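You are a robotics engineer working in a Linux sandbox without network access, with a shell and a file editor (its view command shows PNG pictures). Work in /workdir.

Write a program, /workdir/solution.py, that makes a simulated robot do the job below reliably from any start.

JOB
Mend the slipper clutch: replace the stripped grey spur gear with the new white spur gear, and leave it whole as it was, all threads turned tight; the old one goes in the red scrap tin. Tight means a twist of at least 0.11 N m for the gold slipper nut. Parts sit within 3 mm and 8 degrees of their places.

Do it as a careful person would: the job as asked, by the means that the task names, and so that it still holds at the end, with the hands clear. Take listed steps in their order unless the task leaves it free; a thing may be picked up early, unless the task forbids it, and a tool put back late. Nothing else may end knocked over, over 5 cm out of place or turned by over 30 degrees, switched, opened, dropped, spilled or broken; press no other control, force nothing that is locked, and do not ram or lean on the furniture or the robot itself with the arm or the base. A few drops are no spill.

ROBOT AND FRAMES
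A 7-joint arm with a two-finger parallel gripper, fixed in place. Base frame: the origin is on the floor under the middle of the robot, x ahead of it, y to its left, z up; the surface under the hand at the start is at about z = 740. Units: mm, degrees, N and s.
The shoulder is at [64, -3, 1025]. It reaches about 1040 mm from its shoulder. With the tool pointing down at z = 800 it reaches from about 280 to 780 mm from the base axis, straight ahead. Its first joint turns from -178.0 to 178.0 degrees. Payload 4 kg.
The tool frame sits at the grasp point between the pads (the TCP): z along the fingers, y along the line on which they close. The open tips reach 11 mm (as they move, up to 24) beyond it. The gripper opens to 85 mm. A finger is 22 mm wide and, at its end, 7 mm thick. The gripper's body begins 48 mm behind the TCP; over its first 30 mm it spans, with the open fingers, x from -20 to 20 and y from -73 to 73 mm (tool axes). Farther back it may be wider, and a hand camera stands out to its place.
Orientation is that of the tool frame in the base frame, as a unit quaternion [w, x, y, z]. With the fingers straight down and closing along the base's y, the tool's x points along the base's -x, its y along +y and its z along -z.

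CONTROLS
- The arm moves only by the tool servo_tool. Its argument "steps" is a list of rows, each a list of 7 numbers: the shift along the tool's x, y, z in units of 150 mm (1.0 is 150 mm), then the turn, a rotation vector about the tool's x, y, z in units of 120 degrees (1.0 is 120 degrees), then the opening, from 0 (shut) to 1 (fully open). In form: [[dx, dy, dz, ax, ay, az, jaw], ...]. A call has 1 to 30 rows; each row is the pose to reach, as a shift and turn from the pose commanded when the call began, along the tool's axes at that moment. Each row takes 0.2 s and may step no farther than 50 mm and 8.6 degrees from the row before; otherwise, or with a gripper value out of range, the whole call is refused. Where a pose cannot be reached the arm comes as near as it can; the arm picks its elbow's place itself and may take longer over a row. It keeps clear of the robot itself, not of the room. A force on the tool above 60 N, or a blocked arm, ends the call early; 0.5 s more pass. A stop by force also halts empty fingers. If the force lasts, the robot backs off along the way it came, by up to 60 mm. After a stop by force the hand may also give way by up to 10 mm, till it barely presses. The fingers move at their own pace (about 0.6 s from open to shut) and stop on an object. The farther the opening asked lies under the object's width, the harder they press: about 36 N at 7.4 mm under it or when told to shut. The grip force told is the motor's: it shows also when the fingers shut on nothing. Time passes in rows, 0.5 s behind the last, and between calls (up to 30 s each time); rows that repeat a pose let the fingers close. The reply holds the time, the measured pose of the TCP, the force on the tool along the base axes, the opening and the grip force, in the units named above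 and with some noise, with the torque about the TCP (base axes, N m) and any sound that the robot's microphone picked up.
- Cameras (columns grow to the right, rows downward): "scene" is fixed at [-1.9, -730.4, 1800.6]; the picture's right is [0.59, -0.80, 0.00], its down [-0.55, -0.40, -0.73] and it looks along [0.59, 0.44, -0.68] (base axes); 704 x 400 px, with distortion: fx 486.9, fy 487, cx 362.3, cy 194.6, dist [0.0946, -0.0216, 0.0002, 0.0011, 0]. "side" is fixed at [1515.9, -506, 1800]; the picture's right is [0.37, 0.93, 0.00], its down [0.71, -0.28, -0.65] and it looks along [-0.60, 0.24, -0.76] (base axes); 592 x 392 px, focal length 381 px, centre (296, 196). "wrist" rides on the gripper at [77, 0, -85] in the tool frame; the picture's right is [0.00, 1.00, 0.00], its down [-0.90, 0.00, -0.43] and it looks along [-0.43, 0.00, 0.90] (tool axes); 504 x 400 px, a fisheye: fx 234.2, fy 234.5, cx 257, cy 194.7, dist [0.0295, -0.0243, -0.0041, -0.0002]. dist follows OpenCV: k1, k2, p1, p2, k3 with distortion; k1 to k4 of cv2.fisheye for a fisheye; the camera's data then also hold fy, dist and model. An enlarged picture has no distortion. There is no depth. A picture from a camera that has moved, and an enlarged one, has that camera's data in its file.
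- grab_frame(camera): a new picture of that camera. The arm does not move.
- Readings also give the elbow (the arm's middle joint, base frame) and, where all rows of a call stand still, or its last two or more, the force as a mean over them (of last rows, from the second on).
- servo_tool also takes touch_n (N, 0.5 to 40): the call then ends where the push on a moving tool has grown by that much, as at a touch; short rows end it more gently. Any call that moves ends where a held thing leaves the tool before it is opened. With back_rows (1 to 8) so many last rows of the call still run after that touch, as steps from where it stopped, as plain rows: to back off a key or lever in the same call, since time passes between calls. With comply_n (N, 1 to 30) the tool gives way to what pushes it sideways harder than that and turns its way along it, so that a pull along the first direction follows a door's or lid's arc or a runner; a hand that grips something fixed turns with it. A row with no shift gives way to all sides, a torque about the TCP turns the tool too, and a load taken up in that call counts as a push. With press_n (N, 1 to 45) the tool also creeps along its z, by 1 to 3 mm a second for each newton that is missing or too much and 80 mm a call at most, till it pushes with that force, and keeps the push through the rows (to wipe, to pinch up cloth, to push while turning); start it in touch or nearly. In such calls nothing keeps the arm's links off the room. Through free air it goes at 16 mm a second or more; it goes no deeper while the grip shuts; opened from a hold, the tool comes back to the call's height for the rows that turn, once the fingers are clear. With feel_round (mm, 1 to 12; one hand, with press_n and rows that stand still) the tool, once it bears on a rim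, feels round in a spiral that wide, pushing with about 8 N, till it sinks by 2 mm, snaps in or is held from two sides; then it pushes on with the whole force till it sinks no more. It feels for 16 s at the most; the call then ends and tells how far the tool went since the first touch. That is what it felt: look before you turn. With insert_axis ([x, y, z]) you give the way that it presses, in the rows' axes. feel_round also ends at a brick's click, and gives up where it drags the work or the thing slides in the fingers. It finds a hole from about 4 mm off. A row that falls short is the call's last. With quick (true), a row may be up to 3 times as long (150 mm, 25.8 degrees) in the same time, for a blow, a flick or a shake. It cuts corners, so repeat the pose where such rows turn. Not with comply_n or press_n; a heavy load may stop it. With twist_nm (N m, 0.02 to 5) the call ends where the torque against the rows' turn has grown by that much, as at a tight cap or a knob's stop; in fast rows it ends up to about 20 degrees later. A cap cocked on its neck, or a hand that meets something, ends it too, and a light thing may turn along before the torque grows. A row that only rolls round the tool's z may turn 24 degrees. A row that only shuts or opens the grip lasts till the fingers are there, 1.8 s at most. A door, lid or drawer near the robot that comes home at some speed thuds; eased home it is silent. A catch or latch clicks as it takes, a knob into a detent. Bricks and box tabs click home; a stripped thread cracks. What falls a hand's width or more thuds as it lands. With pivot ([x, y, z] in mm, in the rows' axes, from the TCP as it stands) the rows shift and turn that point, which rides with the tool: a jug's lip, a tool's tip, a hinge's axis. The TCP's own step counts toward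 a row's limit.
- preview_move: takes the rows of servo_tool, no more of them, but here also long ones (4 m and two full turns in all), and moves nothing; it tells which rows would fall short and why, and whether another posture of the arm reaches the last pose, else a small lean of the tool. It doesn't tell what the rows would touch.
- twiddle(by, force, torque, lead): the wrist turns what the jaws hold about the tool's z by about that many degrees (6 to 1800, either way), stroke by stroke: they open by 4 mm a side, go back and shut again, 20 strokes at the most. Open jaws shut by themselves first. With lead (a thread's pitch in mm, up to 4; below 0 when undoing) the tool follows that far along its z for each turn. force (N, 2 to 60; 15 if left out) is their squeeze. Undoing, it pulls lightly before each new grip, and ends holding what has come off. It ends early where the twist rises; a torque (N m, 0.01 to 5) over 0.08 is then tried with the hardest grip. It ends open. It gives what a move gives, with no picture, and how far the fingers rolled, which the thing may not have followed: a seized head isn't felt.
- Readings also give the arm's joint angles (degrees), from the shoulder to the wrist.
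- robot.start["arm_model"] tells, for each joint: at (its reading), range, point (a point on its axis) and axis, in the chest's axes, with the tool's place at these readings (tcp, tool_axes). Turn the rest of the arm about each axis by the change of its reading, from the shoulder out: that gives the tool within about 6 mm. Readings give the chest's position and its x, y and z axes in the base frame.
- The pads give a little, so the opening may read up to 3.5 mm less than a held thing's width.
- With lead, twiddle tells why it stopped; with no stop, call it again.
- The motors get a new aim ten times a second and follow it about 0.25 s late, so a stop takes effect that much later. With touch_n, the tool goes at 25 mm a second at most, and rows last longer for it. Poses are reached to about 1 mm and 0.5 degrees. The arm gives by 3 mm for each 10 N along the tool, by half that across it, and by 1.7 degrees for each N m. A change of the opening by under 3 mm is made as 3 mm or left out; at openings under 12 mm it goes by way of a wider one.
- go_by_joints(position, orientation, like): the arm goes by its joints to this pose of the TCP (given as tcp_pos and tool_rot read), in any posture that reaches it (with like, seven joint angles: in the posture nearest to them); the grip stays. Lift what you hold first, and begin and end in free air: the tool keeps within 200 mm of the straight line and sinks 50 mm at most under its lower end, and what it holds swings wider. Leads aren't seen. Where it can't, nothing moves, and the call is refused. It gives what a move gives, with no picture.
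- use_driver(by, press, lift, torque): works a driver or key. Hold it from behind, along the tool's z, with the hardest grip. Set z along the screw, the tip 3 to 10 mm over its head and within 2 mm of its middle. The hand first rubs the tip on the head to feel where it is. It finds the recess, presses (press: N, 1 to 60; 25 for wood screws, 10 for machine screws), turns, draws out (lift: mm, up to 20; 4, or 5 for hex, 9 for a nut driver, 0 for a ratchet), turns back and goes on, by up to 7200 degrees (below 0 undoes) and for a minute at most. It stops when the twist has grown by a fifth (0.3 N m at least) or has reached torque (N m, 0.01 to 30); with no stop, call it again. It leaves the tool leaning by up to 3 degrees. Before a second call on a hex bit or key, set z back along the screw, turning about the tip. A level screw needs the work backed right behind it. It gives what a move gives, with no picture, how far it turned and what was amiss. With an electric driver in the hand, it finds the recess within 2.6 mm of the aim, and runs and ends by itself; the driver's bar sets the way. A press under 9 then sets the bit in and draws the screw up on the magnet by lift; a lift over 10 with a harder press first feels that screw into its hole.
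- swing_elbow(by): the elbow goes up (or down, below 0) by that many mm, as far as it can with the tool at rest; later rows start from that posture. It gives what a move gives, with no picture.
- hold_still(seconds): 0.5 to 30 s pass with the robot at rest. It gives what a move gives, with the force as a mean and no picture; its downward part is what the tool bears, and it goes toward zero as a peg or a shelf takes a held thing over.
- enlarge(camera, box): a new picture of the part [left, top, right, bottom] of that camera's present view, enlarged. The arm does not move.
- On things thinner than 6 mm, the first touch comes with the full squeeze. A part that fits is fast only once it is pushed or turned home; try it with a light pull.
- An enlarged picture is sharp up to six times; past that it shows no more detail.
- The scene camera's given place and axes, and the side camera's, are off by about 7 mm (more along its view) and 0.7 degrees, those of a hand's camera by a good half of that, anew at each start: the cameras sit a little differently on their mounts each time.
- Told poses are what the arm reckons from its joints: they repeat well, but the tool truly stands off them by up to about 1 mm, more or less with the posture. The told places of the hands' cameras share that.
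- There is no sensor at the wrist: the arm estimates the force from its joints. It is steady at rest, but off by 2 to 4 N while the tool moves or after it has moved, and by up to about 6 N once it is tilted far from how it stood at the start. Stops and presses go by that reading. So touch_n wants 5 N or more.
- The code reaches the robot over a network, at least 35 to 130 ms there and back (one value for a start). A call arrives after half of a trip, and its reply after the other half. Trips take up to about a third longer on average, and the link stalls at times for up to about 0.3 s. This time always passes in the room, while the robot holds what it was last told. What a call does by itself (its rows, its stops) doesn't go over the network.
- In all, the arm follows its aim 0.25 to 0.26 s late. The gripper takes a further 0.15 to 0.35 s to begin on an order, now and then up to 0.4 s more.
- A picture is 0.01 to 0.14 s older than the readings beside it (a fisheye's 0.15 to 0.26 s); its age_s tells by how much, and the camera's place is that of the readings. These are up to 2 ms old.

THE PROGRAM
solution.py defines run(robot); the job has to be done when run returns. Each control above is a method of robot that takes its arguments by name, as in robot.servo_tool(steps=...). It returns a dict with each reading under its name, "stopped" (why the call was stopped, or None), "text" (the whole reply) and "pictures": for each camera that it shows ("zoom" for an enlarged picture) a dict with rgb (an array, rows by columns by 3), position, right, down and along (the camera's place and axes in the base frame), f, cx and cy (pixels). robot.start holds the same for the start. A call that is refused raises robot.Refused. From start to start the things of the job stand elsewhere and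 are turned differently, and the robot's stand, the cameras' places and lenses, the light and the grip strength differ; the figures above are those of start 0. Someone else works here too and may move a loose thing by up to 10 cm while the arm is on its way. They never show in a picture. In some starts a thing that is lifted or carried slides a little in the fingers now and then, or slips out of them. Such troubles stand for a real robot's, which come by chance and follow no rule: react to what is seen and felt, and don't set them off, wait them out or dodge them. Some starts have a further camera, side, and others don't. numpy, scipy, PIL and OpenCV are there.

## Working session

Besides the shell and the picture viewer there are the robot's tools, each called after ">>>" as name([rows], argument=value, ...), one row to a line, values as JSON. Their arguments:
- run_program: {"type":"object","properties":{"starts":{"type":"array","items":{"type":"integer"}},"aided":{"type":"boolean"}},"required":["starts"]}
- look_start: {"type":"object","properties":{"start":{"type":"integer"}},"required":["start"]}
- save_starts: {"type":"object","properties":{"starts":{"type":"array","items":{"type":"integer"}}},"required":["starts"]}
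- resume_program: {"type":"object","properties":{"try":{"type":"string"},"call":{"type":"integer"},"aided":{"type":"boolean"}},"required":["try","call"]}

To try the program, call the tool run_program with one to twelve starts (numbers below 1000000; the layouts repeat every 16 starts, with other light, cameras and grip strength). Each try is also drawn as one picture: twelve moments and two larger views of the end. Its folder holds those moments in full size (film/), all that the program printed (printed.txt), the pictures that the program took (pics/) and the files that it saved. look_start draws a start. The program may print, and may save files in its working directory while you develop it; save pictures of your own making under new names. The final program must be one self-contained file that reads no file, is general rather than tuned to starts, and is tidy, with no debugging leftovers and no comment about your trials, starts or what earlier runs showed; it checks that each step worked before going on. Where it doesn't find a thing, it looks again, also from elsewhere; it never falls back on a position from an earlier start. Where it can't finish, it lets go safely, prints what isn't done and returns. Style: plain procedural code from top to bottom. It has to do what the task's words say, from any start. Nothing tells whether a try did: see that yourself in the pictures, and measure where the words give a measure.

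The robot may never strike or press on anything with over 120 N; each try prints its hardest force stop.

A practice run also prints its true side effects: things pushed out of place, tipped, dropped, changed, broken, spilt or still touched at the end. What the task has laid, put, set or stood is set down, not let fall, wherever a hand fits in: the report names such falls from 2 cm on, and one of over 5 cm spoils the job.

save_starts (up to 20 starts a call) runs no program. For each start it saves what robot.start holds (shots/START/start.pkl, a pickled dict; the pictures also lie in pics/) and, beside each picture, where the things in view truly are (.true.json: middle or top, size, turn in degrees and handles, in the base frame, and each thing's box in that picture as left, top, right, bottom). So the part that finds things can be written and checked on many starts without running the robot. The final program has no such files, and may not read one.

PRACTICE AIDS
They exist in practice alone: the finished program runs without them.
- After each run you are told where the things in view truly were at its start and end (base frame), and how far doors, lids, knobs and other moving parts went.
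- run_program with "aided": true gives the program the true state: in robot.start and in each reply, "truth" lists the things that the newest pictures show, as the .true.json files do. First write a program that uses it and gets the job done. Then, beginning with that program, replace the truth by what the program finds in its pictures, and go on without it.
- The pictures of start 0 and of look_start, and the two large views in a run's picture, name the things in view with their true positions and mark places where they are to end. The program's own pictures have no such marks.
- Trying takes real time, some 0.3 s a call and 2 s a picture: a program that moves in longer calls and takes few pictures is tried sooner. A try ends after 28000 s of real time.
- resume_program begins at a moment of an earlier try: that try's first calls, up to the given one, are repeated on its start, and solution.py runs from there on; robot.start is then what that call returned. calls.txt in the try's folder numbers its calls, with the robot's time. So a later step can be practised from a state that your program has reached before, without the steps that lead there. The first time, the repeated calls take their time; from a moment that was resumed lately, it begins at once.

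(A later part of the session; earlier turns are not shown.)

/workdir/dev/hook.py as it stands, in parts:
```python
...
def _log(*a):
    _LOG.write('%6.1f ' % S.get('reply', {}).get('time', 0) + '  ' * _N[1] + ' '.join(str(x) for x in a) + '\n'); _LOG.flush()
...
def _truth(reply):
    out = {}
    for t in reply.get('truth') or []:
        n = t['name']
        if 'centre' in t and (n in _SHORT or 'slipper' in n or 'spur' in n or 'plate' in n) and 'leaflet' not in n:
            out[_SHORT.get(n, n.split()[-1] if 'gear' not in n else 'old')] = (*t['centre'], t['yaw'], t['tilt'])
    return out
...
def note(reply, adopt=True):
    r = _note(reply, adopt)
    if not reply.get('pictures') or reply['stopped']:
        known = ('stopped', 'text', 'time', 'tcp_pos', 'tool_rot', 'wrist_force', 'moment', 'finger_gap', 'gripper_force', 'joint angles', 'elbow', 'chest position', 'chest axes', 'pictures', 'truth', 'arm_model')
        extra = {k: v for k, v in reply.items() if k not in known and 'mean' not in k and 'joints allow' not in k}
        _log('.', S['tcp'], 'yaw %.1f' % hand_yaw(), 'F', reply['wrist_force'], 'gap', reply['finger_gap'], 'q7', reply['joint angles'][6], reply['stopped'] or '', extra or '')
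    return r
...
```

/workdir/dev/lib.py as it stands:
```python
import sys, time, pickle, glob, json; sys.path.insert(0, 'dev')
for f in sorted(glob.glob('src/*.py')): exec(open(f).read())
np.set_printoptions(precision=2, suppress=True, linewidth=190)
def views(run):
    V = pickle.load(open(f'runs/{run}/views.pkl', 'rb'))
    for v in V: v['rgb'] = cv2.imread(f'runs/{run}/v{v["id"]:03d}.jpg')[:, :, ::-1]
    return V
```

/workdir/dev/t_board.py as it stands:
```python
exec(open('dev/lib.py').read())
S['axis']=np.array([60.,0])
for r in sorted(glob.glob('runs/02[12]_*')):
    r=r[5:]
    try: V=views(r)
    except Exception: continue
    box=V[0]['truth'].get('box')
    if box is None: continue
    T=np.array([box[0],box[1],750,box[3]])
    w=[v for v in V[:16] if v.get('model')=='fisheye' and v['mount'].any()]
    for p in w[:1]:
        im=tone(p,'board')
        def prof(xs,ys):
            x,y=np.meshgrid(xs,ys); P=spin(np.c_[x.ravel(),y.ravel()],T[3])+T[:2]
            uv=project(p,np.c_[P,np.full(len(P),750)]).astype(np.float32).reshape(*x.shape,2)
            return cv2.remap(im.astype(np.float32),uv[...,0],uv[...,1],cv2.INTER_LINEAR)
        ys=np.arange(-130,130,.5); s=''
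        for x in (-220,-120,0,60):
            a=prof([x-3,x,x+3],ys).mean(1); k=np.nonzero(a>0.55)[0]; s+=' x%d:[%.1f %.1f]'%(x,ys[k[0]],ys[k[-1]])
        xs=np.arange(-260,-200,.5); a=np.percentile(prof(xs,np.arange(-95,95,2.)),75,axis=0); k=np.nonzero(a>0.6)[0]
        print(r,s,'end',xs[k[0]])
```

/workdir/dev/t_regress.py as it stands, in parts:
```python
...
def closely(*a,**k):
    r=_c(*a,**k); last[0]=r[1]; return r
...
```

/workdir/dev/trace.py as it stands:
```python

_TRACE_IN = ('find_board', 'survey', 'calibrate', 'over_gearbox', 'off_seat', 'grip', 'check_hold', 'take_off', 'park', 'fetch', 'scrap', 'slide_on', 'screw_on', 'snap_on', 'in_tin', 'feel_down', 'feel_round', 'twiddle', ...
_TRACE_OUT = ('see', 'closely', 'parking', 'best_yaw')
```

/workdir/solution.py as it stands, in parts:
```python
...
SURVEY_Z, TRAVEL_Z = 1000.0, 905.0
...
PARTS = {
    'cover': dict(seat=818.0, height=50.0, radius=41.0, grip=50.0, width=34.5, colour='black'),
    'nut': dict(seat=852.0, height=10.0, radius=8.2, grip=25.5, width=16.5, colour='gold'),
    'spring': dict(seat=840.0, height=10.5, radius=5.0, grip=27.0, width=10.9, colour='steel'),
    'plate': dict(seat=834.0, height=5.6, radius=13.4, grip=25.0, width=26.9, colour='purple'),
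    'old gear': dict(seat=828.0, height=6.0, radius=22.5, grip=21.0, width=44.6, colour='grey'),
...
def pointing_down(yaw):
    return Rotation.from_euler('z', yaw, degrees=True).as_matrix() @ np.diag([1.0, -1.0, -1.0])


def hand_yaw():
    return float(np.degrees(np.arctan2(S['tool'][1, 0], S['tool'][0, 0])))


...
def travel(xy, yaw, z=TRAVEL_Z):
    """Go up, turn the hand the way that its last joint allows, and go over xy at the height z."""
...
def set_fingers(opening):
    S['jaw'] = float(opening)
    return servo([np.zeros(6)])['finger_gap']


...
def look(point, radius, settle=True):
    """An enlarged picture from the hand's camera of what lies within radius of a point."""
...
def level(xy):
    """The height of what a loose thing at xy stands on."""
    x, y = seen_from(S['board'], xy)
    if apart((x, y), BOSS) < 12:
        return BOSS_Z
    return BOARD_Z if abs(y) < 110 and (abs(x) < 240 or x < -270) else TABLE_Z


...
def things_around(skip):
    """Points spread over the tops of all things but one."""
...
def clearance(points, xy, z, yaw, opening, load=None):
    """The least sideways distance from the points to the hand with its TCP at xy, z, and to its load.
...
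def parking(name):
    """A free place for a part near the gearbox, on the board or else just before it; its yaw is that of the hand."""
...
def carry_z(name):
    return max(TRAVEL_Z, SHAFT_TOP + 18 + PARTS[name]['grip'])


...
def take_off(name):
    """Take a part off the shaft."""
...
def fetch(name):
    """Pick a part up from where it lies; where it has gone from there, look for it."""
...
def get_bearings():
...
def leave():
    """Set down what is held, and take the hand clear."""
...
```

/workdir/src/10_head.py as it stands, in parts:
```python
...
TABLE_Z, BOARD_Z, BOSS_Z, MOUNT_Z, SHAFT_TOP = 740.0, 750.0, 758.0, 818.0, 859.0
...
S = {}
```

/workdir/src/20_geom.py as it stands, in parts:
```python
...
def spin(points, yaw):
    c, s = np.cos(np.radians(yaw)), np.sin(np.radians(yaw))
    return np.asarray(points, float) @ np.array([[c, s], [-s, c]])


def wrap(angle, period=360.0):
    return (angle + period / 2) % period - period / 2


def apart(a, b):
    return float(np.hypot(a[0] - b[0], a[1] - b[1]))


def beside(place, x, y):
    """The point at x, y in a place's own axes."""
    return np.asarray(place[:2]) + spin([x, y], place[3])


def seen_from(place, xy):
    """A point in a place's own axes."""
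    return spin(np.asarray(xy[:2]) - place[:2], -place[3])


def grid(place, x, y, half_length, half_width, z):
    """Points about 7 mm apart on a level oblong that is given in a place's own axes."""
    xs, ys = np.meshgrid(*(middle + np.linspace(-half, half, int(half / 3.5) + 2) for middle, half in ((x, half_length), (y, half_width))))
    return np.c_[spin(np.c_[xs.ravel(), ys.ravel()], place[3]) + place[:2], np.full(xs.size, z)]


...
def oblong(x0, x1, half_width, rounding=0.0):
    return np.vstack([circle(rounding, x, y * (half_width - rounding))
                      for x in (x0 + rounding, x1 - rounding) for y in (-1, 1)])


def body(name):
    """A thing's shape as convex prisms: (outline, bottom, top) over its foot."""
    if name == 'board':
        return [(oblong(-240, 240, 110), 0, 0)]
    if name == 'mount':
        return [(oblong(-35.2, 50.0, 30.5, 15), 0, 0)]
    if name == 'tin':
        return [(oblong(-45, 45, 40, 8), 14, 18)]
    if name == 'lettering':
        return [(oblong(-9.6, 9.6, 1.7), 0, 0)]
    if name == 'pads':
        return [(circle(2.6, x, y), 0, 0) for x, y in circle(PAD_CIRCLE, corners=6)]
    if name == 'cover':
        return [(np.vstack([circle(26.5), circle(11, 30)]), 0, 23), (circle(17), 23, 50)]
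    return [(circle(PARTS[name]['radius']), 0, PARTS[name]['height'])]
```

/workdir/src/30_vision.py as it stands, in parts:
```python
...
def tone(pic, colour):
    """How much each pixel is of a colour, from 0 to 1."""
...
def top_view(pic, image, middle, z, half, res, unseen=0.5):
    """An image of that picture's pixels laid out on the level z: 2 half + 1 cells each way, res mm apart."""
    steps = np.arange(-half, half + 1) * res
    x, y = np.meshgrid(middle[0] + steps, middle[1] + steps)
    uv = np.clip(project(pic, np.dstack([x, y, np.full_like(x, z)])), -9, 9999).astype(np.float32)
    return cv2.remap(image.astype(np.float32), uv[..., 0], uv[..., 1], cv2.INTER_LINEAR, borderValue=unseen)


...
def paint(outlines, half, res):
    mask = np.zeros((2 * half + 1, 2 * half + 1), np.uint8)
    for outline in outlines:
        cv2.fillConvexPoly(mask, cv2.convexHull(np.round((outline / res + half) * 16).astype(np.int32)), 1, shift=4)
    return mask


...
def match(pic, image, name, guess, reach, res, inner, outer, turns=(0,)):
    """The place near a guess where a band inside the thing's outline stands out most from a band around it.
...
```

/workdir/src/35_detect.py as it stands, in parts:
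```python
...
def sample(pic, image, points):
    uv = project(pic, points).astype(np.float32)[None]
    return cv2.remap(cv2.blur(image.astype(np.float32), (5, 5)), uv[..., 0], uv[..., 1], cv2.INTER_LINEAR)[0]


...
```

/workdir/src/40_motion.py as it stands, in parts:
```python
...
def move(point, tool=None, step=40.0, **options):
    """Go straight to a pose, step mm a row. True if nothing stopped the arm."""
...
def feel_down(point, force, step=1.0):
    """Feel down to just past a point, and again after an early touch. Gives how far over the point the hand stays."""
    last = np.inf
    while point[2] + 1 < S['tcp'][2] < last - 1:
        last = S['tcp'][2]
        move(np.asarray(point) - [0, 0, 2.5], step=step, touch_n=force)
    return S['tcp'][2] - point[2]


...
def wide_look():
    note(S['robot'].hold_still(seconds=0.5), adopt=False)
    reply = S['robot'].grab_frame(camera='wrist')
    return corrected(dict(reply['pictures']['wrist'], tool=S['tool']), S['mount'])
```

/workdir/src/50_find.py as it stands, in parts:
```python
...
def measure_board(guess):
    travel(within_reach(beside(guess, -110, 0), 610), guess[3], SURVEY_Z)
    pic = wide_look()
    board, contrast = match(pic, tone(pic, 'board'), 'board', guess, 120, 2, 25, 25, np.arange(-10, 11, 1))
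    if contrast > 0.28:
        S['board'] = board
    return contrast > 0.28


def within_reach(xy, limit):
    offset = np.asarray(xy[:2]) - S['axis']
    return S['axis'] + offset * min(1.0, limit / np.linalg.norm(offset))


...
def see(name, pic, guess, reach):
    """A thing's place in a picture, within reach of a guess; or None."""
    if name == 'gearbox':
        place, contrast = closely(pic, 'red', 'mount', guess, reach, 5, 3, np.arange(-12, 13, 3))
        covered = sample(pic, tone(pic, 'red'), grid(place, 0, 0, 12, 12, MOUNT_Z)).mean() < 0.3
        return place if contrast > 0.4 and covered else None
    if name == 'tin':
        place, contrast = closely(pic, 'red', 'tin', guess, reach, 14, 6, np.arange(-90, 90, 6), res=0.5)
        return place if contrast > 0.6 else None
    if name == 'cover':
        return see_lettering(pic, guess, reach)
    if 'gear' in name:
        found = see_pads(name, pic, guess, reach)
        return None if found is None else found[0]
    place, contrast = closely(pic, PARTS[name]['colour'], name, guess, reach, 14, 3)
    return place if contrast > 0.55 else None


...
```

```bash
cd /workdir; sed -i 's/k=np.nonzero(a>0.55)\[0\]; /k=np.nonzero(a>0.55)[0]; k=k if len(k) else [0]; /; s/k=np.nonzero(a>0.6)\[0\]/k=np.nonzero(a>0.6)[0]; k=k if len(k) else [0]/' dev/t_board.py; python dev/t_board.py
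```

```text
021_start101  x-220:[-105.0 19.0] x-120:[-105.0 106.5] x0:[-130.0 -130.0] x60:[-130.0 -130.0] end -235.0
021_start106  x-220:[-105.0 49.5] x-120:[-105.0 106.0] x0:[-105.0 105.5] x60:[-105.5 105.5] end -235.5
022_start112  x-220:[-104.5 19.5] x-120:[-104.5 106.5] x0:[-105.0 106.0] x60:[-105.5 105.5] end -234.5
022_start114  x-220:[-103.0 106.5] x-120:[-104.0 107.0] x0:[-104.5 106.5] x60:[-105.0 105.5] end -233.0
022_start115  x-220:[-105.0 106.5] x-120:[-104.5 13.0] x0:[-104.5 107.0] x60:[-104.0 107.0] end -235.5
022_start116  x-220:[-102.5 105.5] x-120:[-103.5 106.0] x0:[-103.5 105.5] x60:[-104.0 105.0] end -232.0
022_start117  x-220:[-104.0 17.5] x-120:[-103.5 105.5] x0:[-104.0 105.5] x60:[-104.5 105.0] end -232.5
022_start118  x-220:[-105.0 20.0] x-120:[-104.5 106.5] x0:[-105.0 106.5] x60:[-104.5 106.5] end -235.5
022_start119  x-220:[-104.0 106.0] x-120:[-104.0 26.0] x0:[-104.0 105.5] x60:[-104.5 105.0] end -233.0
022_start120  x-220:[-104.0 107.0] x-120:[-103.5 106.0] x0:[-103.5 107.0] x60:[-103.5 106.0] end -235.0
022_start121  x-220:[-103.0 106.0] x-120:[-103.0 106.5] x0:[-103.5 106.5] x60:[-104.0 106.0] end -233.0
022_start122  x-220:[-104.0 49.5] x-120:[-103.0 105.0] x0:[-103.0 105.0] x60:[-103.5 105.5] end -233.5
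022_start123  x-220:[-105.5 105.0] x-120:[-76.0 104.5] x0:[-106.0 104.5] x60:[-106.0 104.0] end -233.0
```

```bash
cd /workdir; python - <<'E'
import re,glob
for d in sorted(glob.glob('runs/02[12]_*')):
    try: L=open(d+'/log.txt').read().split('\n')
    except: continue
    on=False; s=''
    for l in L:
        b=re.sub(r' +',' ',l[6:]).strip()
        if b.startswith('screw_on'): on=True; s=''; prev=''
        if not on: continue
        if b.startswith('<- check_hold'): hz=float(re.search(r'held \[ ?\S+ \S+ (\S+)',b)[1]); s+=' hz %.1f'%hz
        if b.startswith('.'):
            m=re.match(r'\. \[ ?(\S+) (\S+) (\S+?) ?\].*?F \[(.*?)\] gap (\S+)',b); z=float(m[3]); F=m[4]; last=b
        if b.startswith('<- feel_down'): s+=' | down foot %.1f'%(z+hz)
        if b.startswith('<- feel_round'): s+=' | round %s foot %.1f F %s'%(b[14:19],z+hz,F.split(', ')[2])
        if b.startswith('<- twiddle'): s+=' | tw %.1f %s'%(z+hz, b[11:30])
        if b.startswith('<- screw_on'): on=False; print(d[9:],s[:260])
E
grep -h -m3 -A2 "twiddle by=1080" runs/022_start112/log.txt | cut -c1-420; grep -h "<- check_hold" runs/022*/log.txt | sed -E 's/.*held \[ *//' | awk '{printf "%s ", $3}'
```

```text
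start112  hz -25.4 | down foot 856.3 | round True foot 856.0 F 2.0 | tw 854.7  | tw 853.3  | tw 853.2 the twist at the wr | tw 853.2 the twist at the wr
start114  hz -26.0 | down foot 856.2 | round True foot 855.9 F 2.9 | tw 853.9  | tw 852.9  | tw 852.2 the twist at the wr | tw 852.2 the twist at the wr
start116  hz -26.7 | down foot 854.5 | round True foot 854.2 F -1.0 | tw 853.5  | tw 853.0  | tw 851.9 the twist at the wr | tw 852.0 the twist at the wr
start117  hz -25.8 | down foot 855.8 | round True foot 855.6 F -0.2 | tw 855.0  | tw 854.6  | tw 853.9 the twist at the wr | tw 854.0 the twist at the wr
start118  hz -25.3 | down foot 855.7 | round True foot 855.4 F -1.6 | tw 852.4  | tw 850.6  | tw 850.5 the twist at the wr | tw 850.6 the twist at the wr
start121  hz -23.4 | down foot 857.0 | round True foot 856.6 F -0.1 | tw 853.8  | tw 852.8  | tw 852.7 the twist at the wr | tw 852.7 the twist at the wr
start122  hz -25.7 | down foot 855.8 | round False foot 855.2 F 9.7
start122  hz -22.5 | down foot 855.8 | round True foot 855.4 F -1.1 | tw 853.4  | tw 851.4  | tw 850.4 the twist at the wr | tw 850.4 the twist at the wr
start123  hz -25.2 | down foot 856.4 | round True foot 856.0 F -1.3 | tw 853.9  | tw 852.7  | tw 853.1 the twist at the wr | tw 853.0 the twist at the wr
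 550.6   twiddle by=1080 lead=0.80 force=30 torque=0.16
 611.8     . [561.4 432.4 880.1] yaw -120.2 F [-0.2, -1.8, 1.9] gap 25.7 q7 -152.6  {'fingers rolled': 840.0, 'strokes': 6}
 611.8   <- twiddle   
 611.8   twiddle by=1080 lead=0.80 force=30 torque=0.16
 683.9     . [560.9 432.1 878.7] yaw -130.8 F [-0.1, -1.4, 2.8] gap 25.7 q7 -161.5  {'fingers rolled': 910.0, 'strokes': 6}
 683.9   <- twiddle   
 683.9   twiddle by=1080 lead=0.80 force=30 torque=0.16
 735.0     . [561.2 432.4 878.6] yaw 41.2 F [-1.3, -1.0, 2.0] gap 25.7 q7 -2.7 the twist at the wrist rose to the torque asked for {'fingers rolled': 399.0, 'strokes': 5}
 735.0   <- twiddle the twist at the wrist rose to the torque asked for  
-49.56 -27.11 -26.7 -23.93 -20.58 -19.71 -25.24 -26.7 -25.41 -50.34 -49.72 -25.99 -26.7 -23.76 -19.01 -20.57 -25.2 -26.5 -26.02 -50.4 -49.93 -23.03 -27. -24.74 -20.98 -20.91 -25.66 -27.1 -49.26 -25.21 -26.4 -25.04 -20.77 -20.99 -26.15 -26.7 -26.74 -50.3 -50.54 -24.85 -27. -24.77 -21. -20.89 -24.51 -26.9 -25.76 -51.06 -50.08 -24.4 -27. -24.98 -20.89 -20.13 -24.15 -27.4 -25.27 -50.17 -48.94 -24.73 -26.5 -25.36 -26.03 -21.5 -20.82 -50.12 -23.91 -26. -25.68 -20.98 -8.96 -49.36 -26.01 -26.7 -23.98 -18.94 -20.42 -25.07 -26.9 -23.39 -49.89 -49.87 -25.27 -27.1 -24.72 -22.23 -21.02 -25.66 -27.1 -25.73 -22.49 -49.78 -49.45 -24.03 -26.7 -25.52 -19.79 -20.5 -25.07 -26.9 -25.22 -49.89 
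```

```bash
cd /workdir; cp -r src src_v2; python - <<'E'
import re
def sub(f,a,b,n=1):
    s=open(f).read(); assert s.count(a)>=1,(f,a); open(f,'w').write(s.replace(a,b) if n==0 else s.replace(a,b,n))
sub('src/20_geom.py',"oblong(-240, 240, 110)","oblong(-235, 235, 105)")
sub('src/50_find.py',"""    board, contrast = match(pic, tone(pic, 'board'), 'board', guess, 120, 2, 25, 25, np.arange(-10, 11, 1))
    if contrast > 0.28:
        S['board'] = board
    return contrast > 0.28
""","""    image = tone(pic, 'board')
    board, _ = match(pic, image, 'board', guess, 120, 3, 200, 20, np.arange(-12, 13, 2))
    board, contrast = match(pic, image, 'board', board, 20, 1, 8, 8, np.arange(-3, 3.1, 0.5))
    if contrast > 0.25:
        S['board'] = board
    return contrast > 0.25
""")
sub('src/50_find.py',"""        place, contrast = closely(pic, 'red', 'mount', guess, reach, 5, 3, np.arange(-12, 13, 3))
        covered = sample(pic, tone(pic, 'red'), grid(place, 0, 0, 12, 12, MOUNT_Z)).mean() < 0.3
        return place if contrast > 0.4 and covered else None
""","""        heights = (0,) if S['mount'].any() else (-12, -6, 0, 6, 12, 18)
        place, contrast = max((closely(pic, 'red', 'mount', guess + [0, 0, up, 0], reach, 5, 3, np.arange(-12, 13, 3)) for up in heights),
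                              key=lambda found: found[1])
        covered = sample(pic, tone(pic, 'red'), grid(place, 0, 0, 12, 12, place[2])).mean() < 0.3
        return np.r_[place[:2], MOUNT_Z, place[3]] if contrast > 0.35 and covered else None
""")
sub('src/40_motion.py','''    last = np.inf
    while point[2] + 1 < S['tcp'][2] < last - 1:
        last = S['tcp'][2]
        move(np.asarray(point) - [0, 0, 2.5], step=step, touch_n=force)
''','''    stalls = 0
    while S['tcp'][2] > point[2] + 1 and stalls < 2:
        last = S['tcp'][2]
        move(np.asarray(point) - [0, 0, 2.5], step=step, touch_n=force)
        stalls = stalls + 1 if S['tcp'][2] > last - 1 else 0
''')
E
cat > dev/t_board.py <<'E'
exec(open('dev/lib.py').read())
S['axis']=np.array([60.,0])
rng=np.random.default_rng(0)
for r in sorted(glob.glob('runs/02[12]_*')):
    r=r[5:]
    try: V=views(r)
    except Exception: continue
    box=V[0]['truth'].get('box')
    if box is None: continue
    T=np.array([box[0],box[1],750,box[3]])
    w=[v for v in V[:16] if v.get('model')=='fisheye' and apart(v['tcp'],within_reach(beside(T,-110,0),610))<60]
    s=''
    for p in w[:1]+[v for v in w if v['mount'].any()][:1]:
        image=tone(p,'board'); g=T+np.r_[rng.normal(0,25,2),0,rng.normal(0,3)]
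        b0,c0=match(p, image, 'board', g, 120, 3, 200, 20, np.arange(-12, 13, 2))
        b,c=match(p, image, 'board', b0, 20, 1, 8, 8, np.arange(-3, 3.1, 0.5))
        s+=' | %s c%.2f -> %s %.1f c%.2f'%(seen_from(T,b0),c0,seen_from(T,b),wrap(b[3]-T[3]),c)
    print(r,s)
S['mount']=np.zeros(6)
V=views('022_start113'); t=time.time(); print(see('gearbox',V[2],np.array([741.84,-57.64,818,-45.03]),15),time.time()-t)
E
python dev/t_board.py
```

```text
021_start101  | [-2.73 -3.29] c0.40 -> [ 0.1  -3.29] 0.1 c0.31
021_start106  | [-3.83  3.24] c0.52 -> [-2.99  2.24] 0.3 c0.47 | [-4.16  0.26] c0.50 -> [-1.36  0.39] 0.0 c0.49
022_start112  | [-9.87  2.  ] c0.51 -> [-2.5   1.23] -0.5 c0.45 | [-6.06  0.53] c0.51 -> [-0.54  0.47] -0.1 c0.46
022_start113  | [-11.39   2.36] c0.50 -> [-6.41  4.32] 0.1 c0.35
022_start114  | [5.65 4.  ] c0.50 -> [9.08 4.79] -0.3 c0.50 | [-0.31 -0.13] c0.51 -> [1.83 0.93] -0.3 c0.52
022_start115  | [-4.94  3.15] c0.54 -> [-1.12  1.99] -0.6 c0.49 | [-3.27  1.7 ] c0.52 -> [-0.63  1.38] 0.2 c0.49
022_start116  | [0.42 3.23] c0.50 -> [2.44 2.28] -0.4 c0.45 | [-2.23  1.26] c0.51 -> [2.14 0.83] -0.2 c0.50
022_start117  | [-39.89   1.2 ] c0.50 -> [-38.19   1.18] -0.2 c0.46 | [-38.11   1.26] c0.48 -> [-36.8    0.92] -0.2 c0.42
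022_start118  | [-5.7   5.81] c0.50 -> [-2.98  5.01] -0.0 c0.46 | [-7.54  1.01] c0.51 -> [-1.56  0.92] 0.1 c0.46
022_start119  | [ 2.88 -2.64] c0.48 -> [ 8.45 -2.83] -0.3 c0.42 | [-0.33  0.74] c0.46 -> [2.35 0.46] -0.2 c0.40
022_start120  | [-3.83  0.66] c0.51 -> [0.4  1.86] -0.1 c0.46 | [-2.95  1.27] c0.47 -> [-0.25  1.49] -0.1 c0.43
022_start121  | [2.74 1.66] c0.51 -> [6.23 2.5 ] -0.3 c0.48 | [-1.28  0.79] c0.51 -> [2.03 1.18] -0.2 c0.51
022_start122  | [0.71 0.54] c0.47 -> [5.36 1.64] 0.1 c0.38 | [-1.73  1.47] c0.51 -> [1.11 0.86] -0.1 c0.47
022_start123  | [-6.64 -1.12] c0.51 -> [-2.54 -0.12] 0.2 c0.43 | [0.02 0.45] c0.51 -> [ 1.7  -0.72] -0.1 c0.50
[739.77 -55.99 818.   -44.98] 1.4206879138946533
```

```bash
cd /workdir; cat > dev/t_x.py <<'E'
exec(open('dev/lib.py').read())
out=[]
for r,i in (('022_start117',0),('021_start101',0)):
    p=views(r)[i]
    rgb = cv2.GaussianBlur(np.asarray(p['rgb'], np.float32), (0, 0), 0.8); l=rgb.sum(2); rr,g,b=np.moveaxis(rgb/(l[...,None]+15),2,0)
    out.append(np.hstack([p['rgb'][:,:,::-1],np.dstack([(tone(p,'board')*255).astype(np.uint8)]*3),np.dstack([(np.clip(b-rr+.1,0,.5)*510).astype(np.uint8)]*3)]))
cv2.imwrite('m.png',np.vstack(out))
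E
python dev/t_x.py; grep -m2 PIC runs/022_start117/log.txt | cut -c1-300
```

```text
   5.8   PIC 0 tcp [ 375.8 -348.4 1000. ] yaw -90.2 {'new': (335.0, -250.0, 761.0, -90.0, 0), 'cover': (383.0, -469.0, 843.0, -90.0, 0), 'box': (383.0, -462.0, 804.0, -90.0, 0), 'tin': (445.0, -274.0, 759.0, -90.0, 0)}
   8.0   PIC 1 tcp [ 386.  -357.  1000.4] yaw -90.6 {}
```

View /workdir/m.png

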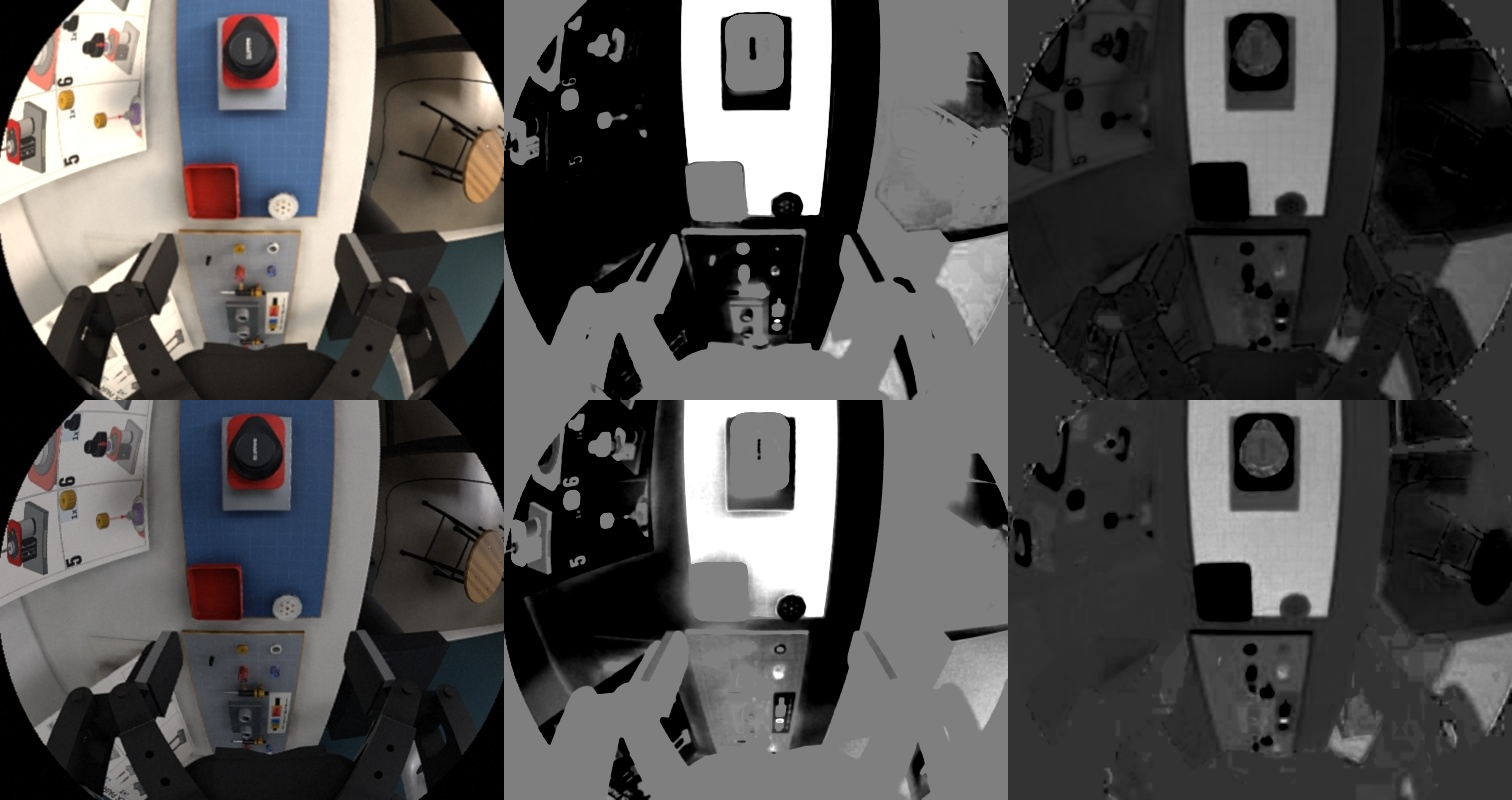

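```bash
cd /workdir; python - <<'E'
def sub(f,a,b,n=1):
    s=open(f).read(); assert s.count(a)>=1,(f,a); open(f,'w').write(s.replace(a,b) if n==0 else s.replace(a,b,n))
sub('src/50_find.py',"""    pic = wide_look()
    image = tone(pic, 'board')
    board, _ = match(pic, image, 'board', guess, 120, 3, 200, 20, np.arange(-12, 13, 2))
    board, contrast = match(pic, image, 'board', board, 20, 1, 8, 8, np.arange(-3, 3.1, 0.5))
    if contrast > 0.25:
        S['board'] = board
    return contrast > 0.25
""","""    board = see_board(wide_look(), guess)
    if board is not None:
        S['board'] = board
    return board is not None
""")
open('src/35_detect.py','a').write('''def see_board(pic, guess):
    """The board's place from the two long edges of its blue top and the end that has the new gear, or None."""
    half = 380
    blue = (top_view(pic, tone(pic, 'board'), guess, BOARD_Z, half, 1.0) > 0.75).astype(np.uint8)
    _, patches = cv2.connectedComponents(cv2.morphologyEx(blue, cv2.MORPH_OPEN, np.ones((7, 7))))
    shares = np.bincount(patches[paint([spin(body('board')[0][0], guess[3])], half, 1.0) > 0], minlength=2)[1:]
    if shares.max() < 10000:
        return None
    points = np.argwhere(patches == 1 + shares.argmax())[:, ::-1] - half + guess[:2]
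    yaw = guess[3] + wrap(cv2.minAreaRect(points.astype(np.float32))[2] - guess[3], 90)
    x, y = spin(points, -yaw).T
    if abs(np.ptp(y) - 210) > 16:
        return None
    return np.r_[spin([x.min() + 235, (y.min() + y.max()) / 2], yaw), BOARD_Z, yaw]


''')
E
tail -c 300 src/30_vision.py | cat -A | tail -4; grep -n -B3 "def see_board" src/35_detect.py
cat > dev/t_board.py <<'E'
exec(open('dev/lib.py').read())
S['axis']=np.array([60.,0])
rng=np.random.default_rng(0)
for r in sorted(glob.glob('runs/02[12]_*')):
    r=r[5:]
    try: V=views(r)
    except Exception: continue
    box=V[0]['truth'].get('box')
    if box is None: continue
    T=np.array([box[0],box[1],750,box[3]])
    w=[v for v in V[:16] if v.get('model')=='fisheye' and apart(v['tcp'],within_reach(beside(T,-110,0),610))<60]
    s=''
    for p in w[:1]+[v for v in w if v['mount'].any()][:1]:
        g=T+np.r_[rng.normal(0,25,2),0,rng.normal(0,3)]
        b=see_board(p,g)
        s+=' | None' if b is None else ' | %s %.1f'%(seen_from(T,b),wrap(b[3]-T[3]))
    print(r,s)
E
python dev/t_board.py
```

```text
    turn = turns[best] + (summit(scores, best) * (turns[1] - turns[0]) if len(turns) > 1 else 0)$
    return guess + [(found[best][1] - span) * res, (found[best][2] - span) * res, 0, turn], float(scores[best])$
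$
$
54-    return np.array([*(place[:2] + middle), guess[2], place[3] + wrap(turn - place[3], 90)])
55-
56-
57:def see_board(pic, guess):
021_start101  | [ 3.66 -2.77] -0.3
021_start106  | [-2.58  2.64] 0.3 | [-0.52  0.2 ] 0.0
022_start112  | [-1.68  1.65] -0.4 | [0.26 0.24] -0.2
022_start113  | [-6.62  1.83] 0.0
022_start114  | [8.89 4.49] 0.0 | [1.98 0.76] -0.3
022_start115  | [-0.96  1.82] -0.3 | [0.44 1.46] 0.0
022_start116  | [2.41 1.8 ] -0.2 | [3.18 0.98] 0.0
022_start117  | [2.24 1.15] 0.0 | [3.48 0.34] 0.0
022_start118  | [-1.53  5.15] 0.0 | [-0.45  1.15] 0.0
022_start119  | [ 7.68 -2.86] -0.2 | [2.29 0.13] -0.0
022_start120  | [-0.53  1.53] 0.0 | [0.24 1.27] 0.0
022_start121  | [6.25 2.09] 0.0 | [2.78 1.1 ] 0.0
022_start122  | [6.1 0.6] 0.6 | [1.38 0.86] 0.0
022_start123  | [-1.55 -1.4 ] 0.0 | [ 1.81 -0.7 ] -0.2
```

```bash
cd /workdir; cat > dev/drop1.py <<'E'


_KEY = {'cover': 'cover', 'nut': 'nut', 'spring': 'spring', 'plate': 'plate', 'old gear': 'old', 'new gear': 'new'}
def _where(name, near):
    for xy in (near, beside(S['board'], -100, -40), beside(S['board'], 40, -60)):
        travel(within_reach(xy, 610), S['board'][3], SURVEY_Z)
        wide_look()
        t = _truth(_LAST[0]).get(_KEY[name])
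        if t: return np.array(t)
def _shots(name, t):
    for back, z, turn in ((77, 60, 0), (0, 75, 0), (0, 75, 70)):
        yaw = S['board'][3] + turn
        travel(t[:2] - spin([back, 0], yaw), yaw, TRAVEL_Z)
        pts = things_around(name)
        zz = t[2] + z
        while clearance(pts, S['aim'], zz, yaw, S['jaw']) < 6 and zz < TRAVEL_Z: zz += 10
        move([*S['aim'][:2], zz])
        look(t, PARTS[name]['radius'] + 22)
def _run(robot):
    S.clear()
    S.update(robot=robot, mount=np.zeros(6), jaw=85.0, heard='', blocked=[], axis=np.array(robot.start['arm_model']['point'][0][:2]))
    note(robot.start)
    S['yaw'] = hand_yaw()
    S['lens'] = dict(robot.start['pictures']['wrist'], tool=S['tool'], tcp=S['tcp'])
    get_bearings()
    rng = np.random.default_rng(int(S['tcp'][0] * 100))
    for name in ('cover', 'nut', 'spring', 'plate', 'old gear', 'new gear'):
        try:
            if not (fetch(name) if name == 'new gear' else take_off(name)):
                _log('DROP take failed', name); continue
            for k in range(3):
                try: place = parking(name)
                except RuntimeError: place = np.r_[beside(S['board'], -150, -40), 750, S['board'][3]]
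                if k == 0 and name in ('plate', 'old gear', 'spring', 'nut') and rng.random() < 0.35 and name != 'nut':
                    place[:2] = S['gearbox'][:2] + (place[:2] - S['gearbox'][:2]) * rng.uniform(0.03, 0.4)
                travel(place, place[3], carry_z(name))
                if k == 2:
                    tool = pointing_down(S['yaw']) @ Rotation.from_euler('y', 40 * rng.choice([-1, 1]), degrees=True).as_matrix()
                    move(S['aim'] + [0, 0, 15], tool)
                at = S['tcp'].copy()
                set_fingers(PARTS[name]['width'] + 8)
                note(robot.hold_still(seconds=2))
                move(S['aim'] + [0, 0, 15])
                t = _where(name, at)
                _log('DROP', name, k, 'from', seen_from(S['board'], at), 'to', None if t is None else (seen_from(S['board'], t), t[2:]))
                if t is None: break
                S[name] = np.array([t[0], t[1], level(t), t[3]])
                flat = t[4] < 3 or (name == 'spring' and t[4] > 177)
                if not flat or t[2] - level(t) > PARTS[name]['height'] / 2 + 3 or k == 2:
                    _shots(name, t); break
                if name == 'cover': S[name][:2] = beside(S[name], -7, 0)
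                if k == 0: _shots(name, t)
                fetch(name)
        except RuntimeError as e:
            _log('DROP trouble', e)
    leave()
E
cat > build.sh <<'E'
#!/bin/bash
# ./build.sh [dev [tail.py]]
cd /workdir; cat src/*.py > solution.py
if [ "$1" = dev ]; then cat dev/trace.py dev/hook.py $2 >> solution.py; fi
python -m py_compile solution.py && wc -l solution.py
E
./build.sh dev dev/drop1.py
```

```text
1096 solution.py
```

>>> run_program(starts=[130,131,132,133,134,135,136,137], aided=true)

```text
start 130: the program ran to its end; ended at 859 s after 538 calls; force stops 0; side effects: sp worn was dropped, not set down; picture: runs/023_start130/film.png
truly, at the start (base frame, mm): new white spur gear middle [555.0, 60.0, 761.0], turned -45.0 degrees; black gear cover middle [744.0, -61.0, 843.0], turned -45.0 degrees; red scrap tin top [648.0, 85.0, 754.0], turned 131.0 degrees; short blue spring middle [465.0, 169.0, 758.0], turned -45.0 degrees; white spring divider middle [502.0, 131.0, 753.0], turned -45.0 degrees; long red spring middle [507.0, 211.0, 765.0], turned -45.0 degrees; gold spring cup middle [545.0, 174.0, 754.0], turned -45.0 degrees; gold shock body middle [467.0, 247.0, 767.0], turned -45.0 degrees; red scrap tin middle [648.0, 85.0, 759.0], turned 131.0 degrees; shock stand middle [396.0, 322.0, 767.0], turned -45.0 degrees; grey parts board middle [396.0, 322.0, 753.0], turned -45.0 degrees; test gearbox middle [739.0, -56.0, 804.0], turned -45.0 degrees
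truly, at the end (base frame, mm): new white spur gear middle [606.0, 22.0, 760.0], turned -81.0 degrees; purple pressure plate middle [544.0, 25.0, 753.0], turned 121.0 degrees; slipper spring middle [582.0, -15.0, 756.0], turned -43.0 degrees; gold slipper nut middle [525.0, 37.0, 755.0], turned -177.0 degrees; black gear cover middle [656.0, -91.0, 772.0], turned 70.0 degrees; stripped grey spur gear middle [599.0, 41.0, 753.0], turned -101.0 degrees; red scrap tin top [653.0, 89.0, 754.0], turned 133.0 degrees; red scrap tin middle [653.0, 89.0, 759.0], turned 133.0 degrees; test gearbox middle [739.0, -56.0, 804.0], turned -45.0 degrees; white spring divider middle [502.0, 131.0, 753.0], turned -45.0 degrees; gold spring cup middle [545.0, 174.0, 754.0], turned -45.0 degrees; blue parts board middle [739.0, -56.0, 751.0], turned -45.0 degrees; short blue spring middle [465.0, 169.0, 758.0], turned -45.0 degrees; long red spring middle [507.0, 211.0, 765.0], turned -45.0 degrees; black rod end middle [566.0, 234.0, 761.0], turned -45.0 degrees; gold shock body middle [467.0, 247.0, 767.0], turned -45.0 degrees
sim 858.8 real 453 pics 84

start 131: the program ran to its end; ended at 692 s after 409 calls; force stops 0; side effects: sp worn was dropped, not set down; picture: runs/023_start131/film.png
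truly, at the start (base frame, mm): new white spur gear middle [385.0, -350.0, 761.0], turned -90.0 degrees; black gear cover middle [433.0, -569.0, 843.0], turned -90.0 degrees; red scrap tin top [496.0, -428.0, 754.0], turned 170.0 degrees; white spring divider middle [398.0, -262.0, 753.0], turned -90.0 degrees; test gearbox middle [433.0, -562.0, 804.0], turned -90.0 degrees; blue parts board middle [433.0, -562.0, 751.0], turned -90.0 degrees; red scrap tin middle [496.0, -428.0, 759.0], turned 170.0 degrees; gold spring cup middle [458.0, -262.0, 754.0], turned -90.0 degrees; long red spring middle [458.0, -209.0, 765.0], turned -90.0 degrees
truly, at the end (base frame, mm): new white spur gear middle [412.0, -456.0, 753.0], turned 0.0 degrees; purple pressure plate middle [375.0, -500.0, 753.0], turned 65.0 degrees; slipper spring middle [410.0, -539.0, 823.0], turned -133.0 degrees; gold slipper nut middle [349.0, -565.0, 755.0], turned -121.0 degrees; black gear cover middle [366.0, -601.0, 781.0], turned 53.0 degrees; stripped grey spur gear middle [342.0, -437.0, 753.0], turned -115.0 degrees; red scrap tin top [496.0, -428.0, 754.0], turned 170.0 degrees; test gearbox middle [433.0, -562.0, 804.0], turned -90.0 degrees; red scrap tin middle [496.0, -428.0, 759.0], turned 170.0 degrees; blue parts board middle [433.0, -562.0, 751.0], turned -90.0 degrees; white spring divider middle [398.0, -262.0, 753.0], turned -90.0 degrees; gold spring cup middle [458.0, -262.0, 754.0], turned -90.0 degrees; black rod end middle [516.0, -235.0, 761.0], turned -90.0 degrees; long red spring middle [458.0, -209.0, 765.0], turned -90.0 degrees; short blue spring middle [398.0, -209.0, 758.0], turned -90.0 degrees; gold shock body middle [455.0, -155.0, 767.0], turned -90.0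 degrees
sim 692.4 real 387 pics 66

start 132: the program ran to its end; ended at 806 s after 548 calls; force stops 0; side effects: sp worn was dropped, not set down; picture: runs/023_start132/film.png
truly, at the start (base frame, mm): new white spur gear middle [520.0, 95.0, 761.0], turned -45.0 degrees; black gear cover middle [708.0, -25.0, 843.0], turned -45.0 degrees; red scrap tin top [637.0, 105.0, 754.0], turned 112.0 degrees; shock stand middle [361.0, 358.0, 767.0], turned -45.0 degrees; gold shock body middle [431.0, 282.0, 767.0], turned -45.0 degrees; grey parts board middle [361.0, 358.0, 753.0], turned -45.0 degrees; long red spring middle [472.0, 247.0, 765.0], turned -45.0 degrees; short blue spring middle [429.0, 204.0, 758.0], turned -45.0 degrees; white spring divider middle [467.0, 167.0, 753.0], turned -45.0 degrees; gold spring cup middle [509.0, 209.0, 754.0], turned -45.0 degrees; shock pair leaflet middle [544.0, 541.0, 873.0], turned -45.0 degrees
truly, at the end (base frame, mm): new white spur gear middle [519.0, 96.0, 761.0], turned -47.0 degrees; purple pressure plate middle [624.0, -101.0, 751.0], turned 69.0 degrees; slipper spring middle [598.0, -32.0, 756.0], turned 45.0 degrees; gold slipper nut middle [535.0, 30.0, 755.0], turned -77.0 degrees; black gear cover middle [518.0, 83.0, 781.0], turned -61.0 degrees; stripped grey spur gear middle [746.0, -121.0, 753.0], turned 156.0 degrees; red scrap tin top [637.0, 105.0, 754.0], turned 112.0 degrees; test gearbox middle [704.0, -21.0, 804.0], turned -45.0 degrees; blue parts board middle [704.0, -21.0, 751.0], turned -45.0 degrees; red scrap tin middle [637.0, 105.0, 759.0], turned 112.0 degrees; short blue spring middle [429.0, 204.0, 758.0], turned -45.0 degrees; black rod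 end middle [531.0, 269.0, 761.0], turned -45.0 degrees; gold shock body middle [431.0, 282.0, 767.0], turned -45.0 degrees
sim 805.7 real 454 pics 120

start 133: the program ran to its end; ended at 916 s after 574 calls; force stops 0; side effects: sp worn was dropped, not set down; picture: runs/023_start133/film.png
truly, at the start (base frame, mm): new white spur gear middle [335.0, -250.0, 761.0], turned -90.0 degrees; black gear cover middle [383.0, -469.0, 843.0], turned -90.0 degrees; red scrap tin top [445.0, -274.0, 754.0], turned -90.0 degrees; test gearbox middle [383.0, -462.0, 804.0], turned -90.0 degrees
truly, at the end (base frame, mm): new white spur gear middle [428.0, -388.0, 763.0], turned -54.0 degrees; purple pressure plate middle [289.0, -462.0, 753.0], turned 180.0 degrees; slipper spring middle [299.0, -407.0, 756.0], turned 179.0 degrees; gold slipper nut middle [298.0, -301.0, 755.0], turned -59.0 degrees; black gear cover middle [241.0, -196.0, 762.0], turned 141.0 degrees; stripped grey spur gear middle [360.0, -366.0, 753.0], turned 136.0 degrees; red scrap tin top [445.0, -271.0, 754.0], turned -90.0 degrees; test gearbox middle [383.0, -462.0, 804.0], turned -90.0 degrees; blue parts board middle [383.0, -462.0, 751.0], turned -90.0 degrees; red scrap tin middle [445.0, -271.0, 759.0], turned -90.0 degrees; slipper clutch leaflet middle [632.0, -558.0, 873.0], turned -94.0 degrees; gold spring cup middle [408.0, -162.0, 754.0], turned -90.0 degrees; white spring divider middle [348.0, -162.0, 753.0], turned -90.0 degrees; black rod end middle [466.0, -135.0, 761.0], turned -90.0 degrees; long red spring middle [408.0, -109.0, 765.0], turned -90.0 degrees; short blue spring middle [348.0, -109.0, 758.0], turned -90.0 degrees
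sim 915.9 real 485 pics 87

start 134: the program ran to its end; ended at 842 s after 532 calls; force stops 0; side effects: sp worn was dropped, not set down; picture: runs/023_start134/film.png
truly, at the start (base frame, mm): new white spur gear middle [385.0, -350.0, 761.0], turned -90.0 degrees; black gear cover middle [433.0, -569.0, 843.0], turned -90.0 degrees; red scrap tin top [495.0, -374.0, 754.0], turned -90.0 degrees
truly, at the end (base frame, mm): new white spur gear middle [501.0, -500.0, 753.0], turned 87.0 degrees; purple pressure plate middle [382.0, -432.0, 753.0], turned 179.0 degrees; slipper spring middle [348.0, -448.0, 756.0], turned 98.0 degrees; gold slipper nut middle [341.0, -543.0, 755.0], turned -140.0 degrees; black gear cover middle [364.0, -562.0, 775.0], turned 88.0 degrees; stripped grey spur gear middle [427.0, -454.0, 753.0], turned -39.0 degrees; red scrap tin top [495.0, -374.0, 754.0], turned -90.0 degrees; test gearbox middle [433.0, -562.0, 804.0], turned -90.0 degrees; blue parts board middle [433.0, -562.0, 751.0], turned -90.0 degrees; red scrap tin middle [495.0, -374.0, 759.0], turned -90.0 degrees; slipper clutch leaflet middle [744.0, -570.0, 873.0], turned -70.0 degrees; gold spring cup middle [458.0, -262.0, 754.0], turned -90.0 degrees; white spring divider middle [398.0, -262.0, 753.0], turned -90.0 degrees; black rod end middle [516.0, -235.0, 761.0], turned -90.0 degrees; long red spring middle [458.0, -209.0, 765.0], turned -90.0 degrees; short blue spring middle [398.0, -209.0, 758.0], turned -90.0 degrees
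sim 842.2 real 470 pics 84

start 135: the program ran to its end; ended at 673 s after 434 calls; force stops 0; side effects: sp worn was dropped, not set down; picture: runs/023_start135/film.png
truly, at the start (base frame, mm): new white spur gear middle [484.0, 131.0, 761.0], turned -45.0 degrees; black gear cover middle [673.0, 10.0, 843.0], turned -45.0 degrees; red scrap tin top [623.0, 156.0, 754.0], turned 139.0 degrees; test gearbox middle [668.0, 15.0, 804.0], turned -45.0 degrees; white spring divider middle [431.0, 202.0, 753.0], turned -45.0 degrees; red scrap tin middle [623.0, 156.0, 759.0], turned 139.0 degrees; blue parts board middle [668.0, 15.0, 751.0], turned -45.0 degrees; gold spring cup middle [474.0, 245.0, 754.0], turned -45.0 degrees; short blue spring middle [394.0, 240.0, 758.0], turned -45.0 degrees; long red spring middle [436.0, 282.0, 765.0], turned -45.0 degrees; black rod end middle [496.0, 305.0, 761.0], turned -45.0 degrees; gold shock body middle [396.0, 317.0, 767.0], turned -45.0 degrees
truly, at the end (base frame, mm): new white spur gear middle [484.0, 131.0, 761.0], turned -46.0 degrees; purple pressure plate middle [522.0, 63.0, 753.0], turned -41.0 degrees; slipper spring middle [602.0, -7.0, 756.0], turned 94.0 degrees; gold slipper nut middle [603.0, -38.0, 759.0], turned -134.0 degrees; black gear cover middle [479.0, 146.0, 782.0], turned -6.0 degrees; stripped grey spur gear middle [631.0, -75.0, 753.0], turned -144.0 degrees; red scrap tin top [623.0, 156.0, 754.0], turned 139.0 degrees; test gearbox middle [668.0, 15.0, 804.0], turned -45.0 degrees; blue parts board middle [668.0, 15.0, 751.0], turned -45.0 degrees; red scrap tin middle [623.0, 156.0, 759.0], turned 139.0 degrees; black rod end middle [496.0,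 305.0, 761.0], turned -45.0 degrees; gold shock body middle [396.0, 317.0, 767.0], turned -45.0 degrees
sim 673.0 real 418 pics 107

start 136: the program ran to its end; ended at 787 s after 559 calls; force stops 0; side effects: sp box tipped; sp box was pushed out of place; sp worn was dropped, not set down; picture: runs/023_start136/film.png
truly, at the start (base frame, mm): new white spur gear middle [520.0, 95.0, 761.0], turned -45.0 degrees; black gear cover middle [708.0, -25.0, 843.0], turned -45.0 degrees; red scrap tin top [633.0, 114.0, 754.0], turned -128.0 degrees
truly, at the end (base frame, mm): new white spur gear middle [520.0, 96.0, 761.0], turned -46.0 degrees; purple pressure plate middle [609.0, -23.0, 753.0], turned -90.0 degrees; slipper spring middle [615.0, -51.0, 756.0], turned 30.0 degrees; gold slipper nut middle [649.0, -84.0, 755.0], turned -73.0 degrees; black gear cover middle [498.0, 87.0, 783.0], turned -47.0 degrees; stripped grey spur gear middle [803.0, -115.0, 753.0], turned -174.0 degrees; red scrap tin top [596.0, 151.0, 754.0], turned -157.0 degrees; test gearbox middle [542.0, 78.0, 822.0], turned -28.0 degrees; blue parts board middle [703.0, -21.0, 751.0], turned -45.0 degrees; red scrap tin middle [596.0, 151.0, 759.0], turned -157.0 degrees; white spring divider middle [467.0, 167.0, 753.0], turned -45.0 degrees; gold spring cup middle [509.0, 209.0, 754.0], turned -45.0 degrees; short blue spring middle [429.0, 204.0, 758.0], turned -45.0 degrees; long red spring middle [472.0, 247.0, 765.0], turned -45.0 degrees; gold shock body middle [431.0, 282.0, 767.0], turned -45.0 degrees
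sim 786.8 real 484 pics 127

start 137: the program ran to its end; ended at 913 s after 575 calls; force stops 0; side effects: sp cover on the floor; sp worn was dropped, not set down; picture: runs/023_start137/film.png
truly, at the start (base frame, mm): new white spur gear middle [335.0, -250.0, 761.0], turned -90.0 degrees; black gear cover middle [383.0, -469.0, 843.0], turned -90.0 degrees; red scrap tin top [429.0, -309.0, 754.0], turned -21.0 degrees; test gearbox middle [383.0, -462.0, 804.0], turned -90.0 degrees; white spring divider middle [348.0, -162.0, 753.0], turned -90.0 degrees; red scrap tin middle [429.0, -309.0, 759.0], turned -21.0 degrees; blue parts board middle [383.0, -462.0, 751.0], turned -90.0 degrees; short blue spring middle [348.0, -109.0, 758.0], turned -90.0 degrees
truly, at the end (base frame, mm): new white spur gear middle [511.0, -541.0, 758.0], turned 52.0 degrees; purple pressure plate middle [303.0, -320.0, 753.0], turned -91.0 degrees; gold slipper nut middle [291.0, -484.0, 759.0], turned -8.0 degrees; black gear cover middle [-77.0, -357.0, 29.0], turned -79.0 degrees; stripped grey spur gear middle [356.0, -562.0, 753.0], turned 111.0 degrees; red scrap tin top [429.0, -309.0, 754.0], turned -21.0 degrees; slipper clutch leaflet middle [612.0, -486.0, 873.0], turned -92.0 degrees; test gearbox middle [383.0, -462.0, 804.0], turned -90.0 degrees; blue parts board middle [383.0, -462.0, 751.0], turned -90.0 degrees; red scrap tin middle [429.0, -309.0, 759.0], turned -21.0 degrees; parts tub middle [540.0, -930.0, 979.0], turned 20.0 degrees; parts tub lid middle [540.0, -930.0, 996.0], turned 20.0 degrees; parts tub middle [440.0, -930.0, 979.0], turned 10.0 degrees; parts tub lid middle [440.0, -930.0, 996.0], turned 10.0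 degrees; parts tub middle [340.0, -930.0, 979.0], turned 0.0 degrees; parts tub lid middle [340.0, -930.0, 996.0], turned 0.0 degrees
sim 913.1 real 497 pics 88
```

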